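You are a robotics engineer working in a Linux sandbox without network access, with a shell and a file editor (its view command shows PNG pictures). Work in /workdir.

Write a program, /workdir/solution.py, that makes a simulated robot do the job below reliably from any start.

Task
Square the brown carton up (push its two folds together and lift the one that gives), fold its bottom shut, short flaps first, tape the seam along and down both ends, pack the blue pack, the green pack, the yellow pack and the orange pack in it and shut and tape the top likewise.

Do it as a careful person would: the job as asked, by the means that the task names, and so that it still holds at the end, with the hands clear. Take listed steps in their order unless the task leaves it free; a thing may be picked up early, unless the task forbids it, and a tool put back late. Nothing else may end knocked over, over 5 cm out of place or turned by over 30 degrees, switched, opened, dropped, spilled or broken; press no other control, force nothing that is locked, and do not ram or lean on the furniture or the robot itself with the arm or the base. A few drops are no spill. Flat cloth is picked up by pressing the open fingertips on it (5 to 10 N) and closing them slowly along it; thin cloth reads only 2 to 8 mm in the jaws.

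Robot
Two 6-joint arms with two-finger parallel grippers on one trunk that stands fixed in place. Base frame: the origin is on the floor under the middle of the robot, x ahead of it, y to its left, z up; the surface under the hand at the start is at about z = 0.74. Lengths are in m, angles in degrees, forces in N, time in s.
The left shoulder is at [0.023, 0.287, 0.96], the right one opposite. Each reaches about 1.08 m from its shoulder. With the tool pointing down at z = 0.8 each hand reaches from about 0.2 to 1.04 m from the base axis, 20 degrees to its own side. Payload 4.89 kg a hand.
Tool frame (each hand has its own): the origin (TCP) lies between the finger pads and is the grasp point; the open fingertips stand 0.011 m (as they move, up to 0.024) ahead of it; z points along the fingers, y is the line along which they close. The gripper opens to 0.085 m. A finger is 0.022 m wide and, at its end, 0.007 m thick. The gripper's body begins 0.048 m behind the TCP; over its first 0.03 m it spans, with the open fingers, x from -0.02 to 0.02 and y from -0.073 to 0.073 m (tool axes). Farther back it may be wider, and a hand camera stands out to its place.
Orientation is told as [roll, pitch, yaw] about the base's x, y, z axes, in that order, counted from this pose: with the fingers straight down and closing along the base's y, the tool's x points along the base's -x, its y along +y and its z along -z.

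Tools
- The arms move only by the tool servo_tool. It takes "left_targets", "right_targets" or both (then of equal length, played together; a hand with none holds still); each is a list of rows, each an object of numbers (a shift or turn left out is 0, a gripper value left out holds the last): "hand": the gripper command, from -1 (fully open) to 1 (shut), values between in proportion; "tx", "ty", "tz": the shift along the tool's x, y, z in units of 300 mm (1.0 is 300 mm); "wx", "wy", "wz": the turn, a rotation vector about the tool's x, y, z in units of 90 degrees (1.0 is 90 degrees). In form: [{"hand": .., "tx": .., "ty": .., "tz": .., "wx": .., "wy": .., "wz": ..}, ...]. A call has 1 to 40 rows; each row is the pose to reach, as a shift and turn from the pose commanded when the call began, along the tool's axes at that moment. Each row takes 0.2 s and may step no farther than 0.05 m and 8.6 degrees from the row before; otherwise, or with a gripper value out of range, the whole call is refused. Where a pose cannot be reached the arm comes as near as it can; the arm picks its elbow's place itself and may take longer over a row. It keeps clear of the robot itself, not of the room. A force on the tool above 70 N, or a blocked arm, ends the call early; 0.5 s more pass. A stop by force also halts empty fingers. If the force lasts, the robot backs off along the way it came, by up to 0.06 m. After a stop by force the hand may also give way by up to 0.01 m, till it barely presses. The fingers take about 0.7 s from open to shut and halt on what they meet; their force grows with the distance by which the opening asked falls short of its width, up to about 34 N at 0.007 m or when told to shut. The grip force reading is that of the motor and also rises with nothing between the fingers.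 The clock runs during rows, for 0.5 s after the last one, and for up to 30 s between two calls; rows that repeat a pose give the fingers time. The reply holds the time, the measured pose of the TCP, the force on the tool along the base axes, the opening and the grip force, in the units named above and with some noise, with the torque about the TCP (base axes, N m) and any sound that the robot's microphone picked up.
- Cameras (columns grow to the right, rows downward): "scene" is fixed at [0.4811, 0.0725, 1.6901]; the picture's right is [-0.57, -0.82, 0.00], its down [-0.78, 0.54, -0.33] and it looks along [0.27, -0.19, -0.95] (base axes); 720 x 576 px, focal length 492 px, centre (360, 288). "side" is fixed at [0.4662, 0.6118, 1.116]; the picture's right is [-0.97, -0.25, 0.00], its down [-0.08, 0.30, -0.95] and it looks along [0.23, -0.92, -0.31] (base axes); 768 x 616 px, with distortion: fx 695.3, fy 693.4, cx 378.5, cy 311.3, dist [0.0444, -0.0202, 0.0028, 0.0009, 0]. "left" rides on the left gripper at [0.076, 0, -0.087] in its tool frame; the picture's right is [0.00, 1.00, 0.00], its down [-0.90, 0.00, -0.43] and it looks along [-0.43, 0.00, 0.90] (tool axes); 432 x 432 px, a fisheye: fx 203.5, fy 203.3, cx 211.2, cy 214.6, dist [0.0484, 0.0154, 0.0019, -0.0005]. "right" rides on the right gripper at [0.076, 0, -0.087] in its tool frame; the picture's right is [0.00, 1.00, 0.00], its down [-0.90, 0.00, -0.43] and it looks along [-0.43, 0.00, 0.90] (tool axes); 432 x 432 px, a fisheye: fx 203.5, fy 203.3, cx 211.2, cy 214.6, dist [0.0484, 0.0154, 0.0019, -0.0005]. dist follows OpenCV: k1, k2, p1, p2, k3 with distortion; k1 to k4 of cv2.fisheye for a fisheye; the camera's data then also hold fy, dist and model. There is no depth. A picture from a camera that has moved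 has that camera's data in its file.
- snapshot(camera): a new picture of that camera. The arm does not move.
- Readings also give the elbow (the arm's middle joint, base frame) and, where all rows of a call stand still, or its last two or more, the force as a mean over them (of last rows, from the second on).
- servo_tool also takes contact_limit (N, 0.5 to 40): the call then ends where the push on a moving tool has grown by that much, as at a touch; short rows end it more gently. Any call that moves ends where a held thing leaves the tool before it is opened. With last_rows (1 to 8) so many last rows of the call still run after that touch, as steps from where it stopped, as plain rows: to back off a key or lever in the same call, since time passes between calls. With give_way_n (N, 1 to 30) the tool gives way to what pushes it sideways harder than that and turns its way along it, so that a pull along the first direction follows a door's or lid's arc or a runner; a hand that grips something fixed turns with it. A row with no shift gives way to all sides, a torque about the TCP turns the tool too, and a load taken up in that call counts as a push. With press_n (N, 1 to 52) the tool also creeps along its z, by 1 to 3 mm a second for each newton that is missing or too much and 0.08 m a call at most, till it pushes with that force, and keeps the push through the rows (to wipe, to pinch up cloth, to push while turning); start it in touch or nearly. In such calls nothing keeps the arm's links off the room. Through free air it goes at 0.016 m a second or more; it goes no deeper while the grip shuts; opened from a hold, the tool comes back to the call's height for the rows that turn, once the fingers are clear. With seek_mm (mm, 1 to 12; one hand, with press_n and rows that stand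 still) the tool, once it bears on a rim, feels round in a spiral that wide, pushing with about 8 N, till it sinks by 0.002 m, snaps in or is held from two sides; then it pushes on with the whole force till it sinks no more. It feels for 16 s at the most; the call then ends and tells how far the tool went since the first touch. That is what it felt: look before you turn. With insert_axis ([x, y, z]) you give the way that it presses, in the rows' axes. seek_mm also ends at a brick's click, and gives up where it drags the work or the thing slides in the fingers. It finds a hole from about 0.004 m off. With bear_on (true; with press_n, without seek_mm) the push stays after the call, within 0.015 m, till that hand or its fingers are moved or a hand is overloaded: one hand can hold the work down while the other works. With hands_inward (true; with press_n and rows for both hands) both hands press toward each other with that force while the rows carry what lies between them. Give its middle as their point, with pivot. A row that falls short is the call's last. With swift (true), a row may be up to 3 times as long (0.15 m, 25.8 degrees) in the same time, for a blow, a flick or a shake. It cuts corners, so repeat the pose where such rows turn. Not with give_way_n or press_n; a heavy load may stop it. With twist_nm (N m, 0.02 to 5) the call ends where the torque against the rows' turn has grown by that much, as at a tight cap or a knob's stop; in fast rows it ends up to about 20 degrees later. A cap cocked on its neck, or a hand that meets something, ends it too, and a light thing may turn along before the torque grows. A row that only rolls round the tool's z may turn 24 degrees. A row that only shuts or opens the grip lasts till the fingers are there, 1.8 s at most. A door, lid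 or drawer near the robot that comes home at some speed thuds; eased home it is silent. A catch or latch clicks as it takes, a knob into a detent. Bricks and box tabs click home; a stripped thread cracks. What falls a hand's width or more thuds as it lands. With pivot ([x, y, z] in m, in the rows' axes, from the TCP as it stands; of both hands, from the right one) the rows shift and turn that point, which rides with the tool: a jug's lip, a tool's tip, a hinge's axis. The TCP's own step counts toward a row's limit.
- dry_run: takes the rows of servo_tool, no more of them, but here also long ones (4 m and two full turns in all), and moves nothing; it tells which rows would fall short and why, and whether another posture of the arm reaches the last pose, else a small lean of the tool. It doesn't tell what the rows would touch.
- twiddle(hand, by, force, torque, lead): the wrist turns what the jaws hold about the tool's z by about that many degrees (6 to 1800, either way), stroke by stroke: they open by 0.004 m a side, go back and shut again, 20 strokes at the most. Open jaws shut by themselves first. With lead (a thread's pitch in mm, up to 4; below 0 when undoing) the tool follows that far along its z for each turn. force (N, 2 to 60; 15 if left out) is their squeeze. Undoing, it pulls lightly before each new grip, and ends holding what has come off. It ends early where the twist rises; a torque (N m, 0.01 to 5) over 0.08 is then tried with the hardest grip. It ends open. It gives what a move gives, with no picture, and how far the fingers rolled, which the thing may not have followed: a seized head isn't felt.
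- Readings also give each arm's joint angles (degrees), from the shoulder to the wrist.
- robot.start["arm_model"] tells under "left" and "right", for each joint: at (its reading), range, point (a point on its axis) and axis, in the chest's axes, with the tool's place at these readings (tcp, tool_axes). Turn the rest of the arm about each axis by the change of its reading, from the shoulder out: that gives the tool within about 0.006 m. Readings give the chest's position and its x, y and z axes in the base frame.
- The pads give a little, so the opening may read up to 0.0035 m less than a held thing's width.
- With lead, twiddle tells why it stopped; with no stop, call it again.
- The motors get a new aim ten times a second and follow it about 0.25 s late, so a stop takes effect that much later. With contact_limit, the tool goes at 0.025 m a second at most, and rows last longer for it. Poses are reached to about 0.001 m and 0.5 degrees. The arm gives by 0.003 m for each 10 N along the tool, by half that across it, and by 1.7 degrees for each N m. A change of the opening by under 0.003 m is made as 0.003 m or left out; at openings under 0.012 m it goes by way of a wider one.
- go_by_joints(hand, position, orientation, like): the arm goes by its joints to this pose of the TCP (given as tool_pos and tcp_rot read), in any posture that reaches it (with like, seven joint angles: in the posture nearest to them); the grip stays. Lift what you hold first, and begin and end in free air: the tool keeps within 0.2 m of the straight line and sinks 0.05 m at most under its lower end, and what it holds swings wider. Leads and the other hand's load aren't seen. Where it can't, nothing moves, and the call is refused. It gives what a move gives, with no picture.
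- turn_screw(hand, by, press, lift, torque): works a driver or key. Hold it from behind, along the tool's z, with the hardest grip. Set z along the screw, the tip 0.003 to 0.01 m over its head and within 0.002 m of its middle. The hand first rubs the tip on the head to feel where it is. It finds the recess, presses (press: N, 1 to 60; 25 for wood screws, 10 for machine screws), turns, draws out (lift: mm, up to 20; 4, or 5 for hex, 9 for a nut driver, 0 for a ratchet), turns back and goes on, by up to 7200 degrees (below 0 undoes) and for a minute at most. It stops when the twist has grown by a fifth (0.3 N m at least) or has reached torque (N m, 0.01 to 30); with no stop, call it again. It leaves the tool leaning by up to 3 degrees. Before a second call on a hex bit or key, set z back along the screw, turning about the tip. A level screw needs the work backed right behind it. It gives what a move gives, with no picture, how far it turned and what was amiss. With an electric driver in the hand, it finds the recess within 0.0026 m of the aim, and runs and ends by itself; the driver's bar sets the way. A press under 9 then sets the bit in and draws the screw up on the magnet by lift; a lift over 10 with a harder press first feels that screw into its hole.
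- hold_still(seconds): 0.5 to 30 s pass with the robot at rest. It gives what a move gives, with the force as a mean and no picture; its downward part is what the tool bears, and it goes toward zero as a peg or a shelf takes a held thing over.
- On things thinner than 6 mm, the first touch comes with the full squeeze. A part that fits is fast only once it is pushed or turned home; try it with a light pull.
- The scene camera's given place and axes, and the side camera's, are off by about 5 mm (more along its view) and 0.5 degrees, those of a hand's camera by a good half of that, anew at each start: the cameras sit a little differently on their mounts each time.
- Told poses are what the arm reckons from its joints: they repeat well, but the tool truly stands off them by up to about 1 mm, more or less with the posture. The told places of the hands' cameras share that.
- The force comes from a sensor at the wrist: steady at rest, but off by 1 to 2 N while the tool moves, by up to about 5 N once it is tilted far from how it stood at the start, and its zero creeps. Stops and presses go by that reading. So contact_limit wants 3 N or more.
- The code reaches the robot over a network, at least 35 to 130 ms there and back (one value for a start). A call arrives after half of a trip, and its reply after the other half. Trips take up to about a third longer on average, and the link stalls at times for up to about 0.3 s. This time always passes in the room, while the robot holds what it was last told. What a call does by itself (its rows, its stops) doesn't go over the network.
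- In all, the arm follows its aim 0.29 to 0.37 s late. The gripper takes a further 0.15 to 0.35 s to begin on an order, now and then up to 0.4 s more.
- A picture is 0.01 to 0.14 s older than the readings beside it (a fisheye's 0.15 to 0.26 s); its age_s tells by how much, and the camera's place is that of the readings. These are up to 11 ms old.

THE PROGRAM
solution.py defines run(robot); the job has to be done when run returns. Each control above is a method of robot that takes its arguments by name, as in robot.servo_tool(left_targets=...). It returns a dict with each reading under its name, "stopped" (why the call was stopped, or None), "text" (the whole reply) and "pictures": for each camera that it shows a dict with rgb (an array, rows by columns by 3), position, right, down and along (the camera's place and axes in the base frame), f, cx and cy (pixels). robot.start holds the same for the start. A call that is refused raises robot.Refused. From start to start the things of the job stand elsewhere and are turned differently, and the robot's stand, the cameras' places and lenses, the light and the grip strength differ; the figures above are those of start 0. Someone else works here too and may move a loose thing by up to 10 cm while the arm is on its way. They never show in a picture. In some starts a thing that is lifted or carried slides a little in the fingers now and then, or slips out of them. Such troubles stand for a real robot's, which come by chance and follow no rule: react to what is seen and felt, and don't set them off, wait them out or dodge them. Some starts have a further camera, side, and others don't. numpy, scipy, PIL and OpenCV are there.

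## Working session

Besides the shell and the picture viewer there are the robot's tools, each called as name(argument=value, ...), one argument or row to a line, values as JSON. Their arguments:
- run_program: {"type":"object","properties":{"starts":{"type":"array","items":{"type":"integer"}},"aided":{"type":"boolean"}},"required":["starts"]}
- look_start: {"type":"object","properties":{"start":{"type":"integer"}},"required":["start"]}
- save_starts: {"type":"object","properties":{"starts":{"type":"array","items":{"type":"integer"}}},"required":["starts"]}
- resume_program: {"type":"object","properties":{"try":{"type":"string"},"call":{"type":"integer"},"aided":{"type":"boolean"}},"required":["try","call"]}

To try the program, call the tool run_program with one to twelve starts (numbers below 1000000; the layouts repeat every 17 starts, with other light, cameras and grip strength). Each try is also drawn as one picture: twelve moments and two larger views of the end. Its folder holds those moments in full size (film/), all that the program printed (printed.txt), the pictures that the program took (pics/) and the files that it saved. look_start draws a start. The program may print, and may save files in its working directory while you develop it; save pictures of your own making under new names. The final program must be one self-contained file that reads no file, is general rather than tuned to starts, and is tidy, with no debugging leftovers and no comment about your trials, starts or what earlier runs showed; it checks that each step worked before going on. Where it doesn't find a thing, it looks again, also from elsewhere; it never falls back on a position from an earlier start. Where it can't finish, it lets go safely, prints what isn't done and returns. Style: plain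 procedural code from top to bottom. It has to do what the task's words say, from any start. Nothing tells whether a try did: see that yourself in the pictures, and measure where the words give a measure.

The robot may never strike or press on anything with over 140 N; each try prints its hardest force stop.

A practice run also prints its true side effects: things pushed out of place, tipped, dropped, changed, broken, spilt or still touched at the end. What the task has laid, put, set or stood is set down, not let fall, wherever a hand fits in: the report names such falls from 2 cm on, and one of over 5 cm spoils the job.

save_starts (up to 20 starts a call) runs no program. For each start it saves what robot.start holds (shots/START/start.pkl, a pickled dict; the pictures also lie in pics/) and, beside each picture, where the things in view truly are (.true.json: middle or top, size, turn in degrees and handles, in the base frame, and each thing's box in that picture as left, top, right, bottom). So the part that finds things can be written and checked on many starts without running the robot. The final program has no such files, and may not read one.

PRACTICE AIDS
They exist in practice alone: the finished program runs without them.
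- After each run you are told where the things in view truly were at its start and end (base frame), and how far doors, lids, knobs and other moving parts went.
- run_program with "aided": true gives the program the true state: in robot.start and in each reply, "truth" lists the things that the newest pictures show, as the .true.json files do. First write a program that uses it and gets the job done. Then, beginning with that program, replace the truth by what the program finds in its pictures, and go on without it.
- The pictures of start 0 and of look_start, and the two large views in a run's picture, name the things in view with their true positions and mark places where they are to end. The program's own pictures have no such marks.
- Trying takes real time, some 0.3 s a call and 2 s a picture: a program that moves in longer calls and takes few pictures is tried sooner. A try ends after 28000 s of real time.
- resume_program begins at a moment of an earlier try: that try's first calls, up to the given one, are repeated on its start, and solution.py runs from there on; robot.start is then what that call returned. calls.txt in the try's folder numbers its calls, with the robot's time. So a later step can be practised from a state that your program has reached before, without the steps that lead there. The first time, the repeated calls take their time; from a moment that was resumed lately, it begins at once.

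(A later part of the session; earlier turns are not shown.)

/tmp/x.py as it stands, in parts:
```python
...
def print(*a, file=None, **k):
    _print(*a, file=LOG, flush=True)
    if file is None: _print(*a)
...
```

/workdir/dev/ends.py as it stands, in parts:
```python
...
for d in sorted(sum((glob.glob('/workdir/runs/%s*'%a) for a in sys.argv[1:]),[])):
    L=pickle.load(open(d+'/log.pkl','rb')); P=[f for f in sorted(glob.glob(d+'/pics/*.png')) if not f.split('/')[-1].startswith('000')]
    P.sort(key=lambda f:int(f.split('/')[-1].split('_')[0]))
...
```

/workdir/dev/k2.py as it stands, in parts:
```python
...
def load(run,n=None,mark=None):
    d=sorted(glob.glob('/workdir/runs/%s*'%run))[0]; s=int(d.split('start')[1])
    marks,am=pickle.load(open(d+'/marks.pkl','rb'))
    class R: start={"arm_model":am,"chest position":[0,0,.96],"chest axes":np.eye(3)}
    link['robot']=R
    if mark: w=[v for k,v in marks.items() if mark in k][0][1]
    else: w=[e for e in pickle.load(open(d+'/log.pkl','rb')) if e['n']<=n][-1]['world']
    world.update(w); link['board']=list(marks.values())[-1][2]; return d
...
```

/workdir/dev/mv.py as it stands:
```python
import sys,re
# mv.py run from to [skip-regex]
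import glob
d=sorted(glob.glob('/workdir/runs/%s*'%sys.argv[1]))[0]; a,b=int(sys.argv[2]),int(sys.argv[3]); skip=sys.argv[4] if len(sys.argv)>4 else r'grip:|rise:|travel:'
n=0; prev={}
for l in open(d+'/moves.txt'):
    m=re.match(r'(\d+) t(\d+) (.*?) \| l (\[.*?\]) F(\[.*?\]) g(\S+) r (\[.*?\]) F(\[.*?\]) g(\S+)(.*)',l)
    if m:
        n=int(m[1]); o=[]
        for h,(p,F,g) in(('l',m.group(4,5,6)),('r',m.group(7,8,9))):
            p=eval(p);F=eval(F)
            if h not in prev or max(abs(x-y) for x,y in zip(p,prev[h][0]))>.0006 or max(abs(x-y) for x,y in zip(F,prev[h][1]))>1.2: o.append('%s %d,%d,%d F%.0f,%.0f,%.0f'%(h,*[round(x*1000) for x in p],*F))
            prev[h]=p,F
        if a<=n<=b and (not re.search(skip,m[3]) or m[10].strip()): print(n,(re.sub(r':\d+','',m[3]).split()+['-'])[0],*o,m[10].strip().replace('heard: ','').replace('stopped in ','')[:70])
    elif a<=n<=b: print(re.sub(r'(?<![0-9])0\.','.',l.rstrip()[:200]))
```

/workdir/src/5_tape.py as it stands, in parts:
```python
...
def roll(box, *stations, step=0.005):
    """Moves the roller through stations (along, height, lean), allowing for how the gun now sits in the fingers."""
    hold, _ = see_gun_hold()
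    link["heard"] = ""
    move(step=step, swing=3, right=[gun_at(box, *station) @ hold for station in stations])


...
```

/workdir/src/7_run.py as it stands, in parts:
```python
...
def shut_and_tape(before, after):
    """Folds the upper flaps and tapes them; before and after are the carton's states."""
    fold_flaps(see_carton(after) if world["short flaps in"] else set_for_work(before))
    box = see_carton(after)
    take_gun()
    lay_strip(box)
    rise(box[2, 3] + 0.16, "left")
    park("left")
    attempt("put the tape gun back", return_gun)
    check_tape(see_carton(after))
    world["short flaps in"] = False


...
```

run_program(
  starts=[26,32,27,18,21,29],
  aided=true,
)

```text
start 26: the program ran to its end; ended at 963 s after 450 calls; force stops 0; side effects: none; picture: runs/047_start26/film.png
truly, at the start (base frame, m): brown carton middle [0.647, -0.168, 0.742], turned -80.0 degrees; blue pack middle [0.625, 0.077, 0.757], turned 120.0 degrees; brown carton inside top [0.605, -0.176, 0.818], turned -80.0 degrees; green pack middle [0.582, 0.184, 0.755], turned 174.0 degrees; yellow pack middle [0.744, 0.021, 0.753], turned 37.0 degrees; orange pack middle [0.813, 0.204, 0.754], turned 68.0 degrees; brown carton back wall middle [0.672, -0.316, 0.751], turned to 178.0 degrees (shut 90.0, open 0.0); brown carton back bottom flap middle [0.587, -0.331, 0.751], turned to 0.0 degrees (shut 90.0, open 0.0); brown carton right bottom flap middle [0.596, -0.36, 0.744], turned to -0.0 degrees (shut 90.0, open 0.0); brown carton right wall middle [0.678, -0.346, 0.744], turned to 2.0 degrees (shut 90.0, open 0.0); brown carton back top flap middle [0.757, -0.301, 0.751], turned to 0.0 degrees (shut 90.0, open 0.0); brown carton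 front bottom flap middle [0.561, -0.183, 0.742], turned to 0.0 degrees (shut 90.0, open 0.0); red tape gun middle [0.703, -0.503, 0.769], turned 27.0 degrees; parcel tape roll middle [0.951, 0.15, 0.764], turned 0.0 degrees; brown carton left bottom flap middle [0.56, -0.153, 0.748], turned to 0.0 degrees (shut 90.0, open 0.0); brown carton left wall middle [0.641, -0.139, 0.748], turned to 2.0 degrees (shut 90.0, open 0.0)
truly, at the end (base frame, m): brown carton middle [0.761, -0.124, 0.79], turned -44.0 degrees; blue pack middle [0.678, -0.152, 0.764], turned 137.0 degrees; brown carton inside top [0.707, -0.179, 0.748], turned -44.0 degrees; green pack middle [0.747, -0.218, 0.762], turned 137.0 degrees; yellow pack middle [0.746, -0.217, 0.79], turned 136.0 degrees; orange pack middle [0.678, -0.153, 0.795], turned -44.0 degrees
truly, parts that move: brown carton back wall turns from 90 (shut) to 0 (open) degrees: 178 at the start, 45 to 178 on the way, 92.5 at the end; brown carton back bottom flap turns from 90 (shut) to 0 (open) degrees: 0 at the start, 0 to 90.4 on the way, 90 at the end; brown carton right bottom flap turns from 90 (shut) to 0 (open) degrees: -0 at the start, -0 to 93.6 on the way, 89.7 at the end; brown carton right wall turns from 90 (shut) to 0 (open) degrees: 2 at the start, 2 to 135.1 on the way, 87.5 at the end; brown carton back top flap turns from 90 (shut) to 0 (open) degrees: 0 at the start, -0.6 to 90.3 on the way, 90.1 at the end; brown carton front bottom flap turns from 90 (shut) to 0 (open) degrees: 0 at the start, -0.1 to 90.3 on the way, 90 at the end; brown carton left bottom flap turns from 90 (shut) to 0 (open) degrees: 0 at the start, 0 to 93.1 on the way, 89.7 at the end; brown carton left wall turns from 90 (shut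) to 0 (open) degrees: 2 at the start, 2 to 135.1 on the way, 87.5 at the end
The carton is packed, shut and taped.

start 32: the program ran to its end; ended at 956 s after 431 calls; force stops 0; side effects: none; picture: runs/047_start32/film.png
truly, at the start (base frame, m): blue pack middle [0.779, 0.026, 0.757], turned 110.0 degrees; brown carton inside top [0.78, -0.182, 0.818], turned -67.0 degrees; green pack middle [0.67, 0.143, 0.755], turned -121.0 degrees; yellow pack middle [0.682, -0.021, 0.753], turned -111.0 degrees; orange pack middle [0.838, 0.146, 0.754], turned 162.0 degrees; brown carton left bottom flap middle [0.731, -0.169, 0.748], turned to 0.0 degrees (shut 90.0, open 0.0); brown carton front bottom flap middle [0.739, -0.199, 0.742], turned to 0.0 degrees (shut 90.0, open 0.0); brown carton back bottom flap middle [0.796, -0.337, 0.751], turned to 0.0 degrees (shut 90.0, open 0.0); brown carton right bottom flap middle [0.812, -0.363, 0.744], turned to -0.0 degrees (shut 90.0, open 0.0); brown carton left wall middle [0.807, -0.138, 0.748], turned to 2.0 degrees (shut 90.0, open 0.0); brown carton back wall middle [0.876, -0.304, 0.751], turned to 178.0 degrees (shut 90.0, open 0.0); brown carton left top flap middle [0.883, -0.106, 0.748], turned to 0.0 degrees (shut 90.0, open 0.0)
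truly, at the end (base frame, m): brown carton middle [0.778, -0.183, 0.79], turned -46.0 degrees; blue pack middle [0.69, -0.198, 0.764], turned 135.0 degrees; brown carton inside top [0.723, -0.236, 0.748], turned -46.0 degrees; green pack middle [0.765, -0.269, 0.762], turned 136.0 degrees; yellow pack middle [0.764, -0.271, 0.79], turned -45.0 degrees; orange pack middle [0.695, -0.202, 0.795], turned -45.0 degrees
truly, parts that move: brown carton left bottom flap turns from 90 (shut) to 0 (open) degrees: 0 at the start, 0 to 94.7 on the way, 89.7 at the end; brown carton front bottom flap turns from 90 (shut) to 0 (open) degrees: 0 at the start, -1.3 to 90.3 on the way, 90 at the end; brown carton back bottom flap turns from 90 (shut) to 0 (open) degrees: 0 at the start, -0.8 to 90.4 on the way, 90 at the end; brown carton right bottom flap turns from 90 (shut) to 0 (open) degrees: -0 at the start, -0 to 95.2 on the way, 89.7 at the end; brown carton left wall turns from 90 (shut) to 0 (open) degrees: 2 at the start, 2 to 135.1 on the way, 87.5 at the end; brown carton back wall turns from 90 (shut) to 0 (open) degrees: 178 at the start, 45 to 178 on the way, 92.5 at the end; brown carton left top flap turns from 90 (shut) to 0 (open) degrees: 0 at the start, 0 to 92 on the way, 89.8 at the end; brown carton back top flap turns from 90 (shut) to 0 (open) degrees: 0 at the start, -1.5 to 90.3 on the way, 90 at the end
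The carton is packed, shut and taped.

start 27: the program ran to its end; ended at 1334 s after 576 calls; force stops 0; side effects: none; picture: runs/047_start27/film.png
truly, at the start (base frame, m): brown carton middle [0.827, -0.314, 0.742], turned -66.0 degrees; blue pack middle [0.8, -0.103, 0.757], turned -9.0 degrees; brown carton inside top [0.788, -0.331, 0.818], turned -66.0 degrees; green pack middle [0.933, -0.106, 0.755], turned -156.0 degrees; yellow pack middle [0.885, 0.009, 0.753], turned 160.0 degrees; orange pack middle [0.776, -0.011, 0.754], turned 52.0 degrees; brown carton front bottom flap middle [0.748, -0.349, 0.742], turned to 0.0 degrees (shut 90.0, open 0.0); brown carton left bottom flap middle [0.739, -0.32, 0.748], turned to 0.0 degrees (shut 90.0, open 0.0); brown carton back bottom flap middle [0.808, -0.486, 0.751], turned to 0.0 degrees (shut 90.0, open 0.0); brown carton right bottom flap middle [0.824, -0.512, 0.744], turned to -0.0 degrees (shut 90.0, open 0.0); brown carton left wall middle [0.814, -0.286, 0.748], turned to 2.0 degrees (shut 90.0, open 0.0); brown carton back wall middle [0.887, -0.451, 0.751], turned to 178.0 degrees (shut 90.0, open 0.0)
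truly, at the end (base frame, m): brown carton middle [0.866, -0.254, 0.79], turned -47.0 degrees; blue pack middle [0.773, -0.264, 0.764], turned 130.0 degrees; brown carton inside top [0.81, -0.307, 0.748], turned -47.0 degrees; green pack middle [0.846, -0.346, 0.762], turned 130.0 degrees; yellow pack middle [0.846, -0.344, 0.79], turned 130.0 degrees; orange pack middle [0.769, -0.268, 0.795], turned -46.0 degrees
truly, parts that move: brown carton front bottom flap turns from 90 (shut) to 0 (open) degrees: 0 at the start, -0.5 to 90.3 on the way, 90 at the end; brown carton left bottom flap turns from 90 (shut) to 0 (open) degrees: 0 at the start, 0 to 93 on the way, 89.7 at the end; brown carton back bottom flap turns from 90 (shut) to 0 (open) degrees: 0 at the start, 0 to 90.4 on the way, 90 at the end; brown carton right bottom flap turns from 90 (shut) to 0 (open) degrees: -0 at the start, -0 to 93.5 on the way, 89.7 at the end; brown carton left wall turns from 90 (shut) to 0 (open) degrees: 2 at the start, 2 to 135.1 on the way, 88.9 at the end; brown carton back wall turns from 90 (shut) to 0 (open) degrees: 178 at the start, 45 to 178 on the way, 91.1 at the end; brown carton left top flap turns from 90 (shut) to 0 (open) degrees: 0 at the start, 0 to 90 on the way, 89.8 at the end; brown carton front top flap turns from 90 (shut) to 0 (open) degrees: 0 at the start, 0 to 90.3 on the way, 90.2 at the end
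Trying to pack the green pack: the green pack has slipped out of the fingers.
Trying to pack the orange pack: the orange pack has slipped out of the fingers.
Trying to pack the orange pack: the orange pack has slipped out of the fingers.
The carton is packed, shut and taped.

start 18: the program ran to its end; ended at 992 s after 450 calls; force stops 0; side effects: none; picture: runs/047_start18/film.png
truly, at the start (base frame, m): brown carton middle [0.769, -0.147, 0.742], turned -72.0 degrees; blue pack middle [0.76, 0.042, 0.757], turned -166.0 degrees; brown carton inside top [0.729, -0.16, 0.818], turned -72.0 degrees; green pack middle [0.863, 0.034, 0.755], turned 162.0 degrees; yellow pack middle [0.898, 0.149, 0.753], turned 161.0 degrees; orange pack middle [0.761, 0.16, 0.754], turned 49.0 degrees; brown carton back bottom flap middle [0.735, -0.316, 0.751], turned to 0.0 degrees (shut 90.0, open 0.0); brown carton front bottom flap middle [0.687, -0.174, 0.742], turned to 0.0 degrees (shut 90.0, open 0.0); brown carton left bottom flap middle [0.681, -0.144, 0.748], turned to 0.0 degrees (shut 90.0, open 0.0); brown carton back wall middle [0.816, -0.289, 0.751], turned to 178.0 degrees (shut 90.0, open 0.0); brown carton left wall middle [0.76, -0.118, 0.748], turned to 2.0 degrees (shut 90.0, open 0.0); brown carton back top flap middle [0.898, -0.262, 0.751], turned to 0.0 degrees (shut 90.0, open 0.0); brown carton front top flap middle [0.851, -0.119, 0.742], turned to 0.0 degrees (shut 90.0, open 0.0); brown carton left top flap middle [0.838, -0.092, 0.748], turned to 0.0 degrees (shut 90.0, open 0.0); red tape gun middle [0.865, -0.531, 0.769], turned 2.0 degrees
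truly, at the end (base frame, m): brown carton middle [0.823, -0.141, 0.79], turned -46.0 degrees; blue pack middle [0.737, -0.16, 0.764], turned 134.0 degrees; brown carton inside top [0.768, -0.194, 0.748], turned -46.0 degrees; green pack middle [0.803, -0.232, 0.762], turned 134.0 degrees; yellow pack middle [0.803, -0.232, 0.79], turned 134.0 degrees; orange pack middle [0.736, -0.162, 0.795], turned 134.0 degrees
truly, parts that move: brown carton back bottom flap turns from 90 (shut) to 0 (open) degrees: 0 at the start, 0 to 90.4 on the way, 90 at the end; brown carton front bottom flap turns from 90 (shut) to 0 (open) degrees: 0 at the start, 0 to 90.3 on the way, 90 at the end; brown carton left bottom flap turns from 90 (shut) to 0 (open) degrees: 0 at the start, 0 to 93 on the way, 89.7 at the end; brown carton back wall turns from 90 (shut) to 0 (open) degrees: 178 at the start, 45 to 178 on the way, 92.2 at the end; brown carton left wall turns from 90 (shut) to 0 (open) degrees: 2 at the start, 2 to 135 on the way, 87.8 at the end; brown carton back top flap turns from 90 (shut) to 0 (open) degrees: 0 at the start, 0 to 90.3 on the way, 90 at the end; brown carton front top flap turns from 90 (shut) to 0 (open) degrees: 0 at the start, 0 to 90.4 on the way, 90.1 at the end; brown carton left top flap turns from 90 (shut) to 0 (open) degrees: 0 at the start, 0 to 92.2 on the way, 89.8 at the end
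The carton is packed, shut and taped.

start 21: the program ran to its end; ended at 1084 s after 492 calls; force stops 0; side effects: none; picture: runs/047_start21/film.png
truly, at the start (base frame, m): blue pack middle [0.705, 0.086, 0.757], turned -6.0 degrees; brown carton inside top [0.812, -0.112, 0.818], turned -84.0 degrees; green pack middle [0.814, 0.116, 0.755], turned -61.0 degrees; yellow pack middle [0.924, 0.195, 0.753], turned -68.0 degrees; orange pack middle [0.722, 0.224, 0.754], turned -47.0 degrees; brown carton back bottom flap middle [0.783, -0.266, 0.751], turned to 0.0 degrees (shut 90.0, open 0.0); brown carton right bottom flap middle [0.79, -0.296, 0.744], turned to -0.0 degrees (shut 90.0, open 0.0); brown carton front bottom flap middle [0.768, -0.117, 0.742], turned to 0.0 degrees (shut 90.0, open 0.0); brown carton back wall middle [0.869, -0.257, 0.751], turned to 178.0 degrees (shut 90.0, open 0.0); brown carton left bottom flap middle [0.769, -0.087, 0.748], turned to 0.0 degrees (shut 90.0, open 0.0); brown carton right wall middle [0.872, -0.288, 0.744], turned to 2.0 degrees (shut 90.0, open 0.0); brown carton left wall middle [0.851, -0.078, 0.748], turned to 2.0 degrees (shut 90.0, open 0.0); brown carton back top flap middle [0.955, -0.249, 0.751], turned to 0.0 degrees (shut 90.0, open 0.0); brown carton right top flap middle [0.954, -0.279, 0.744], turned to -0.0 degrees (shut 90.0, open 0.0); red tape gun middle [0.903, -0.473, 0.769], turned 7.0 degrees; brown carton front top flap middle [0.94, -0.1, 0.742], turned to 0.0 degrees (shut 90.0, open 0.0)
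truly, at the end (base frame, m): brown carton middle [0.812, -0.072, 0.79], turned -42.0 degrees; blue pack middle [0.722, -0.099, 0.764], turned -42.0 degrees; brown carton inside top [0.761, -0.129, 0.748], turned -42.0 degrees; green pack middle [0.801, -0.169, 0.762], turned -42.0 degrees; yellow pack middle [0.8, -0.168, 0.79], turned -42.0 degrees; orange pack middle [0.723, -0.1, 0.795], turned 138.0 degrees
truly, parts that move: brown carton back bottom flap turns from 90 (shut) to 0 (open) degrees: 0 at the start, -1.5 to 90.4 on the way, 90 at the end; brown carton right bottom flap turns from 90 (shut) to 0 (open) degrees: -0 at the start, -0 to 93.4 on the way, 89.7 at the end; brown carton front bottom flap turns from 90 (shut) to 0 (open) degrees: 0 at the start, -1.5 to 90.3 on the way, 90 at the end; brown carton back wall turns from 90 (shut) to 0 (open) degrees: 178 at the start, 45 to 178 on the way, 92.4 at the end; brown carton left bottom flap turns from 90 (shut) to 0 (open) degrees: 0 at the start, 0 to 92.9 on the way, 89.7 at the end; brown carton right wall turns from 90 (shut) to 0 (open) degrees: 2 at the start, 2 to 135.1 on the way, 87.6 at the end; brown carton left wall turns from 90 (shut) to 0 (open) degrees: 2 at the start, 2 to 135.1 on the way, 87.6 at the end; brown carton back top flap turns from 90 (shut) to 0 (open) degrees: 0 at the start, -0.2 to 90.3 on the way, 90 at the end
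The carton is packed, shut and taped.

start 29: the program ran to its end; ended at 903 s after 415 calls; force stops 0; side effects: none; picture: runs/047_start29/film.png
truly, at the start (base frame, m): blue pack middle [0.645, -0.05, 0.757], turned 126.0 degrees; brown carton inside top [0.699, -0.243, 0.818], turned -88.0 degrees; green pack middle [0.749, -0.062, 0.755], turned 92.0 degrees; yellow pack middle [0.87, -0.078, 0.753], turned -127.0 degrees; orange pack middle [0.8, 0.068, 0.754], turned -160.0 degrees; brown carton back bottom flap middle [0.66, -0.394, 0.751], turned to 0.0 degrees (shut 90.0, open 0.0); brown carton right bottom flap middle [0.664, -0.424, 0.744], turned to -0.0 degrees (shut 90.0, open 0.0); brown carton back wall middle [0.746, -0.391, 0.751], turned to 178.0 degrees (shut 90.0, open 0.0); brown carton right wall middle [0.747, -0.422, 0.744], turned to 2.0 degrees (shut 90.0, open 0.0); brown carton front bottom flap middle [0.654, -0.245, 0.742], turned to 0.0 degrees (shut 90.0, open 0.0); brown carton left bottom flap middle [0.657, -0.214, 0.748], turned to 0.0 degrees (shut 90.0, open 0.0); brown carton back top flap middle [0.832, -0.389, 0.751], turned to 0.0 degrees (shut 90.0, open 0.0); brown carton right top flap middle [0.829, -0.419, 0.744], turned to -0.0 degrees (shut 90.0, open 0.0); brown carton left wall middle [0.74, -0.212, 0.748], turned to 2.0 degrees (shut 90.0, open 0.0); red tape gun middle [0.77, -0.635, 0.769], turned -7.0 degrees; brown carton front top flap middle [0.827, -0.239, 0.742], turned to 0.0 degrees (shut 90.0, open 0.0)
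truly, at the end (base frame, m): brown carton middle [0.764, -0.22, 0.79], turned -46.0 degrees; blue pack middle [0.678, -0.243, 0.764], turned -46.0 degrees; brown carton inside top [0.709, -0.274, 0.748], turned -46.0 degrees; green pack middle [0.744, -0.308, 0.762], turned 134.0 degrees; yellow pack middle [0.746, -0.31, 0.79], turned 134.0 degrees; orange pack middle [0.678, -0.243, 0.795], turned -46.0 degrees; brown carton back top flap middle [0.684, -0.304, 0.838], turned to 90.1 degrees (shut 90.0, open 0.0); brown carton back wall middle [0.657, -0.33, 0.79], turned to 91.7 degrees (shut 90.0, open 0.0)
truly, parts that move: brown carton back bottom flap turns from 90 (shut) to 0 (open) degrees: 0 at the start, 0 to 90.5 on the way, 90 at the end; brown carton right bottom flap turns from 90 (shut) to 0 (open) degrees: -0 at the start, -0 to 94.6 on the way, 89.7 at the end; brown carton back wall turns from 90 (shut) to 0 (open) degrees: 178 at the start, 45 to 178 on the way, 91.7 at the end; brown carton right wall turns from 90 (shut) to 0 (open) degrees: 2 at the start, 2 to 135.1 on the way, 88.3 at the end; brown carton front bottom flap turns from 90 (shut) to 0 (open) degrees: 0 at the start, 0 to 90.3 on the way, 90 at the end; brown carton left bottom flap turns from 90 (shut) to 0 (open) degrees: 0 at the start, 0 to 94.1 on the way, 89.7 at the end; brown carton back top flap turns from 90 (shut) to 0 (open) degrees: 0 at the start, -0.9 to 90.3 on the way, 90.1 at the end; brown carton right top flap turns from 90 (shut) to 0 (open) degrees: -0 at the start, -0 to 92.9 on the way, 89.9 at the end
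The carton is packed, shut and taped.
```

```bash
cd /workdir && cat > dev/audit.py <<'E'
"""audit.py RUNPREFIX... : margins per run"""
import sys,glob,re,pickle,numpy as np
for d in sorted(sum((glob.glob('/workdir/runs/%s*'%a) for a in sys.argv[1:]),[])):
    T=open(d+'/moves.txt').read().split('\n'); L=pickle.load(open(d+'/log.pkl','rb'))
    fm=(0,''); cs=[]; tape=[]; roll=[]; last=''
    for l in T:
        m=re.match(r'(\d+) t(\d+) (\w+).*? \| l (\[.*?\]) F(\[.*?\]) g(\S+) r (\[.*?\]) F(\[.*?\])',l)
        if m: fm=max(fm,(round(max(np.linalg.norm(eval(m[5])),np.linalg.norm(eval(m[8])))),m[3]+m[1]))
        m=re.match(r'\s+>> (\d+) handle.*roller \[\s*(\S+)\s+(\S+)\s+(\S+?)\s*\]',l)
        if m and abs(float(m[2]))<125 and 0<float(m[4])<70: roll.append(abs(float(m[3])))
    W={e['n']:e for e in L}; best={}
    for l in T:
        m=re.match(r'\s+>> (\d+) carton ([a-z ]+) (-?[\d.]+) .*err (\S+) (\S+) h(\S+)',l)
        if m: best.setdefault(int(m[1]),[]).append((np.hypot(float(m[4]),float(m[5])),float(m[3]),m[2],abs(float(m[6]))))
        m=re.match(r'\s+>> (\d+) tape (\S+)',l)
        if m and 'check_tape' in W.get(max(k for k in W if k<=int(m[1])))['where']: tape.append(float(m[2]))
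    b=[min(v) for v in best.values()]
    extra=[e['n'] for e,p in zip(L[1:],L) if 'search' in e['where'] and 'search' in p['where'] and e['where'].split()[-1].split(':')[0]==p['where'].split()[-1].split(':')[0] and e['world']['state']==p['world']['state'] and e['n']-p['n']<=2 and e['cam']==p['cam']]
    scene=[e['n'] for e in L if e['cam']=='scene']
    G=[e['truth']['red tape gun'] for e in L if 'red tape gun' in e['truth'] and e['world']['held'] is None]
    g='%.0fmm %.0fdeg'%(1000*np.linalg.norm(np.subtract(G[0]['centre'],G[-1]['centre'])),abs(G[0]['yaw']-G[-1]['yaw'])) if G else ''
    print(d.split('/')[-1],'F',fm,'| carton',b and ('minscore %.2f %s err %.0f/%.1f'%(min(x[1] for x in b),min(b,key=lambda x:x[1])[2],max(x[0] for x in b),max(x[3] for x in b))),'| tape',tape and min(tape),'| roller',roll and max(roll),'| gun',g,'| relook',len(extra),'scene',scene)
E
python3 dev/audit.py 046 047; python3 dev/mv.py 047_start27 250 470 'grip:|bear|travel|rise' | grep -A7 "slipped" | grep -v "withdraw\| \.00 " | cut -c1-150
```

```text
046_start17 F (28, 'push_folds42') | carton minscore 0.63 flat err 7/2.7 | tape 1.0 | roller 3.0 | gun 6mm 0deg | relook 5 scene []
046_start19 F (29, 'push_folds41') | carton minscore 0.50 flat err 10/2.4 | tape 1.0 | roller 4.0 | gun 7mm 0deg | relook 5 scene []
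046_start20 F (27, 'push_folds42') | carton minscore 0.58 tube err 8/1.3 | tape 0.95 | roller 7.0 | gun 8mm 1deg | relook 5 scene []
046_start23 F (27, 'push_folds36') | carton minscore 0.64 closed err 6/1.9 | tape 0.95 | roller 18.0 | gun 9mm 0deg | relook 5 scene []
046_start24 F (24, 'push_folds45') | carton minscore 0.56 bottom up err 4/2.4 | tape 1.0 | roller 5.0 | gun 5mm 2deg | relook 8 scene [258, 403]
046_start33 F (25, 'push_folds39') | carton minscore 0.64 closed err 5/1.3 | tape 1.0 | roller 6.0 | gun 2mm 0deg | relook 7 scene []
047_start18 F (26, 'push_folds38') | carton minscore 0.62 closed err 5/1.0 | tape 1.0 | roller 3.0 | gun 7mm 0deg | relook 5 scene []
047_start21 F (26, 'push_folds43') | carton minscore 0.56 bottom up err 4/4.6 | tape 1.0 | roller 3.0 | gun 4mm 0deg | relook 6 scene []
047_start26 F (29, 'push_folds39') | carton minscore 0.65 closed err 6/2.8 | tape 1.0 | roller 4.0 | gun 8mm 0deg | relook 4 scene []
047_start27 F (26, 'push_folds56') | carton minscore 0.46 bottom up err 7/2.1 | tape 1.0 | roller 6.0 | gun 0mm 2deg | relook 9 scene []
047_start29 F (32, 'push_folds45') | carton minscore 0.63 closed err 7/1.1 | tape 1.0 | roller 4.0 | gun 4mm 1deg | relook 5 scene []
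047_start32 F (27, 'push_folds38') | carton minscore 0.57 closed err 8/2.6 | tape 1.0 | roller 3.0 | gun 1mm 1deg | relook 4 scene []
Trying to pack the green pack: the green pack has slipped out of the fingers.
   >> 338 green .91 [ .9315 -.1074  .755 ]  -2.5 .6 h.1 ([.934, -.108, .755], 0)
   >> 338 yellow .92 [.8827 .0109 .753 ]  -2.3 1.9 h-1.1 ([.885, .009, .753], 0)
   >> 338 orange .94 [ .7728 -.0091  .754 ]  -3.2 1.9 h.7 ([.776, -.011, .754], 0)
342 come_down r 931,-107,859 F-1,2,0 
   >> 343 green .92 [ .9281 -.112   .755 ]  -5.9 -4.0 h.1 ([.934, -.108, .755], 0)
--
Trying to pack the orange pack: the orange pack has slipped out of the fingers.
   >> 397 orange .79 [ .78  -.144  .754]  -3.0 -1.0 h.0 ([.783, -.143, .754], 0)
   >> 399 orange .83 [ .7786 -.1426  .754 ]  -4.4 .4 h.0 ([.783, -.143, .754], 0)
403 come_down l 779,-53,943 F0,-0,-0 
404 slide_pack l 780,-130,809 F1,0,-0 
405 slide_pack l 780,-130,794 F0,0,-0 
--
Trying to pack the orange pack: the orange pack has slipped out of the fingers.
   >> 431 orange .93 [ .8075 -.0387  .754 ]  -2.5 -.7 h-1.0 ([.81, -.038, .754], 0)
435 come_down r 807,-40,857 F-1,2,1 
   >> 436 orange .93 [ .8042 -.0365  .754 ]  -5.8 1.4 h.6 ([.81, -.038, .754], 0)
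437 take_pack r 804,-37,807 F-1,2,-0 
438 take_pack r 803,-38,766 F-1,2,0 
```

```bash
cd /workdir && grep "handle" runs/046_start23/moves.txt | grep ">>" | sed 's/(array//; s/  */ /g' | cut -c1-110 | awk 'NR<=8 || (NR>20 && NR<=31)'; python3 dev/mv.py 046_start24 250 262 'grip:|bear|rise' | grep -v " \.00  *None\|\.00   False" | cut -c1-130;  python3 dev/mv.py 046_start24 398 408 'grip:|bear|rise' | cut -c1-130; grep "carton" runs/047_start21/moves.txt | grep "h-\?[34]\.[0-9]  {" | cut -c1-110;  grep "carton bottom up 0.[45]" runs/047_start27/moves.txt | cut -c1-110
```

```text
 >> 94 handle [ 0.5 2.7 -1.7 3.5] ([ 2.1, 0.5, -0.1]), 0) roller [ 594. -142. -95.]
 >> 97 handle [0.3 2. 3.3 6. ] ([ 1.6, 1.7, -2.7]), 3) roller [ 592. -141. 92.]
 >> 99 handle [-0.6 1.8 2.8 2.9] ([ 2.2, 1.5, -2.8]), 93) roller [165. 10. 97.]
 >> 101 handle [-0.6 1.8 2.7 2.5] ([ 2.5, 1.7, -2.9]), 90) roller [142. -2. 2.]
 >> 103 handle [-0.6 1.8 2.7 2.5] ([ 1.6, 1.6, -2.7]), 90) roller [139. -2. 3.]
 >> 107 handle [-0.7 1. 2.3 1. ] ([ 2.2, 2. , -2.7]), 90) roller [126. -1. 2.]
 >> 110 handle [-0.9 1.1 2.4 1.1] ([ 2.4, 2.1, -3. ]), 90) roller [87. -0. 60.]
 >> 113 handle [-0.9 1.1 2.4 1.2] ([ 1.9, 1.6, -3.1]), 90) roller [55. -2. 60.]
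 >> 340 handle [ 2.4 2.3 -1.9 4.2] ([ 4.1, 1.5, -0.3]), 0) roller [ 560. -108. -23.]
 >> 343 handle [2.4 2. 3.2 5.6] ([ 3.8, 1.2, -2.6]), 3) roller [ 561. -110. 165.]
 >> 345 handle [1.4 1.8 2.6 2.6] ([ 3.6, 1.3, -3.9]), 93) roller [164. 11. 97.]
 >> 347 handle [1.4 1.9 2.5 1.9] ([ 3.3, 1.3, -3.6]), 90) roller [142. 0. 4.]
 >> 349 handle [1.4 1.8 2.5 1.6] ([ 3.7, 1.6, -3.5]), 90) roller [138. -0. 4.]
 >> 353 handle [1.4 1. 2.2 0.9] ([ 3.8, 2.4, -3.2]), 90) roller [125. 0. 3.]
 >> 357 handle [1.3 2. 2.6 1.8] ([ 4.8, 1.5, -3.2]), 90) roller [86. -1. 59.]
 >> 359 handle [1. 1.9 2.8 1.7] ([ 4.5, 1.9, -3.3]), 90) roller [55. -0. 59.]
 >> 372 handle [ 1.4 1.9 1.9 -0.1] ([ 4. , 1.9, -2.9]), 90) roller [27. -3. 60.]
 >> 375 handle [ 1.1 1.3 1.9 -0.4] ([ 3.7, 2.1, -2.9]), 90) roller [-3. -0. 60.]
 >> 377 handle [ 1.2 1.3 1.6 -1. ] ([ 3.9, 1.8, -3.7]), 90) roller [-35. 1. 60.]
250 set_down r 778,-143,965 F0,-0,-0 
252 travel r 402,-500,1102 F1,-0,-1 
253 travel l 735,-108,1034 F0,0,0 
   >> 254 green .93 [.8605 .0103 .755 ]  -3.5 -3.7 h-.7 ([.864, .014, .755], 0)
   >> 254 yellow .74 [.9109 .1054 .753 ]  -5.1 -6.6 h-.1 ([.916, .112, .753], 0)
   >> 254 orange .68 [ .9933 -.0029  .754 ]  -8.7 -2.9 h.2 ([1.002, .0, .754], 0)
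255 travel l 772,-18,1089 F-1,0,0 
   >> 256 green .90 [.8603 .0148 .755 ]  -3.7 .8 h-.7 ([.864, .014, .755], 0)
   >> 256 yellow .73 [.9109 .1102 .753 ]  -5.1 -1.8 h1.2 ([.916, .112, .753], 0)
   >> 256 orange .64 [1.1668 .1029 .76  ] (.075, .028, .04) 164.8 102.9 h-15.4 ([1.002, .0, .754], 0)
257 travel l 401,451,1100 F-0,0,0 
   >> 258 blue .92 [ .7823 -.1371  .764 ]  6.3 1.9 h-.1 ([.776, -.139, .764], 0)
   >> 258 green .93 [.87   .0157 .755 ]  6.0 1.7 h-.7 ([.864, .014, .755], 0)
   >> 258 yellow .90 [.9226 .1136 .753 ]  6.6 1.6 h-.1 ([.916, .112, .753], 0)
   >> 258 orange .92 [1.0077 .0021 .754 ]  5.7 2.1 h-.4 ([1.002, .0, .754], 0)
259 travel l 738,-102,1034 F0,0,0 
   >> 260 green .91 [.859  .0119 .755 ]  -5.0 -2.1 h-.7 ([.864, .014, .755], 0)
   >> 260 yellow .75 [.9094 .1068 .753 ]  -6.6 -5.2 h-.1 ([.916, .112, .753], 0)
261 travel l 399,449,1098 F-0,0,-0 
== 261 pack the green pack
262 travel l 851,15,1029 F-0,1,0 r 401,-500,1102 F-0,1,-1 
   >> 263 green .92 [.8617 .0131 .755 ]  -2.3 -.9 h-.2 ([.864, .014, .755], 0)
   >> 263 yellow .81 [.9125 .1083 .753 ]  -3.5 -3.7 h1.2 ([.916, .112, .753], 0)
   >> 263 orange .70 [ .9948 -.      .754 ]  -7.2 -.0 h.2 ([1.002, .0, .754], 0)
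398 travel l 736,-108,1064 F-0,1,0 
   >> 399 orange .00   False ([.778, -.139, .795], 0)
400 travel l 772,-17,1120 F-0,-0,-0 
   >> 401 orange .05 [ 1.1519 -.1591  .7775] (.04, .028, .075) 373.9 -20.1 h-32.1 ([.778, -.139, .795], 0)
402 travel l 402,451,1100 F-0,0,0 
   >> 403 orange .89 [ .7828 -.1369  .795 ]  4.8 2.1 h1.2 ([.778, -.139, .795], 0)
404 travel l 738,-104,1064 F-0,0,1 
   >> 405 orange .00   False ([.778, -.139, .795], 0)
406 travel l 398,449,1100 F-0,0,0 
== 406 shut and tape its top
407 travel r 848,-166,1083 F-1,-0,-0 
   >> 408 carton upright .85 [ .8127 -.1755] -45.8 | moved -.2 .8 h.2 | err -1.6 -1.4 h.0  {'frontT': 1.1, 'right wall': 87.5, 'fr
   >> 217 carton upright 0.72 [ 0.7632 -0.1108] -64.0 | moved 0.2 -0.8 h-4.0 | err -0.4 -1.1 h-4.4  {'frontT':
   >> 218 carton upright 0.72 [ 0.7642 -0.1115] -64.2 | moved 1.0 -0.8 h-0.2 | err 0.6 -1.8 h-4.6  {'frontT': 
   >> 117 carton bottom up 0.46 [ 0.7953 -0.3115] -44.2 | moved -9.8 -4.8 h0.6 | err -5.1 -0.5 h0.9  {'leftB':
   >> 210 carton bottom up 0.54 [ 0.8095 -0.2812] -83.8 | moved -1.5 -1.3 h1.2 | err -1.0 -1.0 h-0.3  {'leftB'
```

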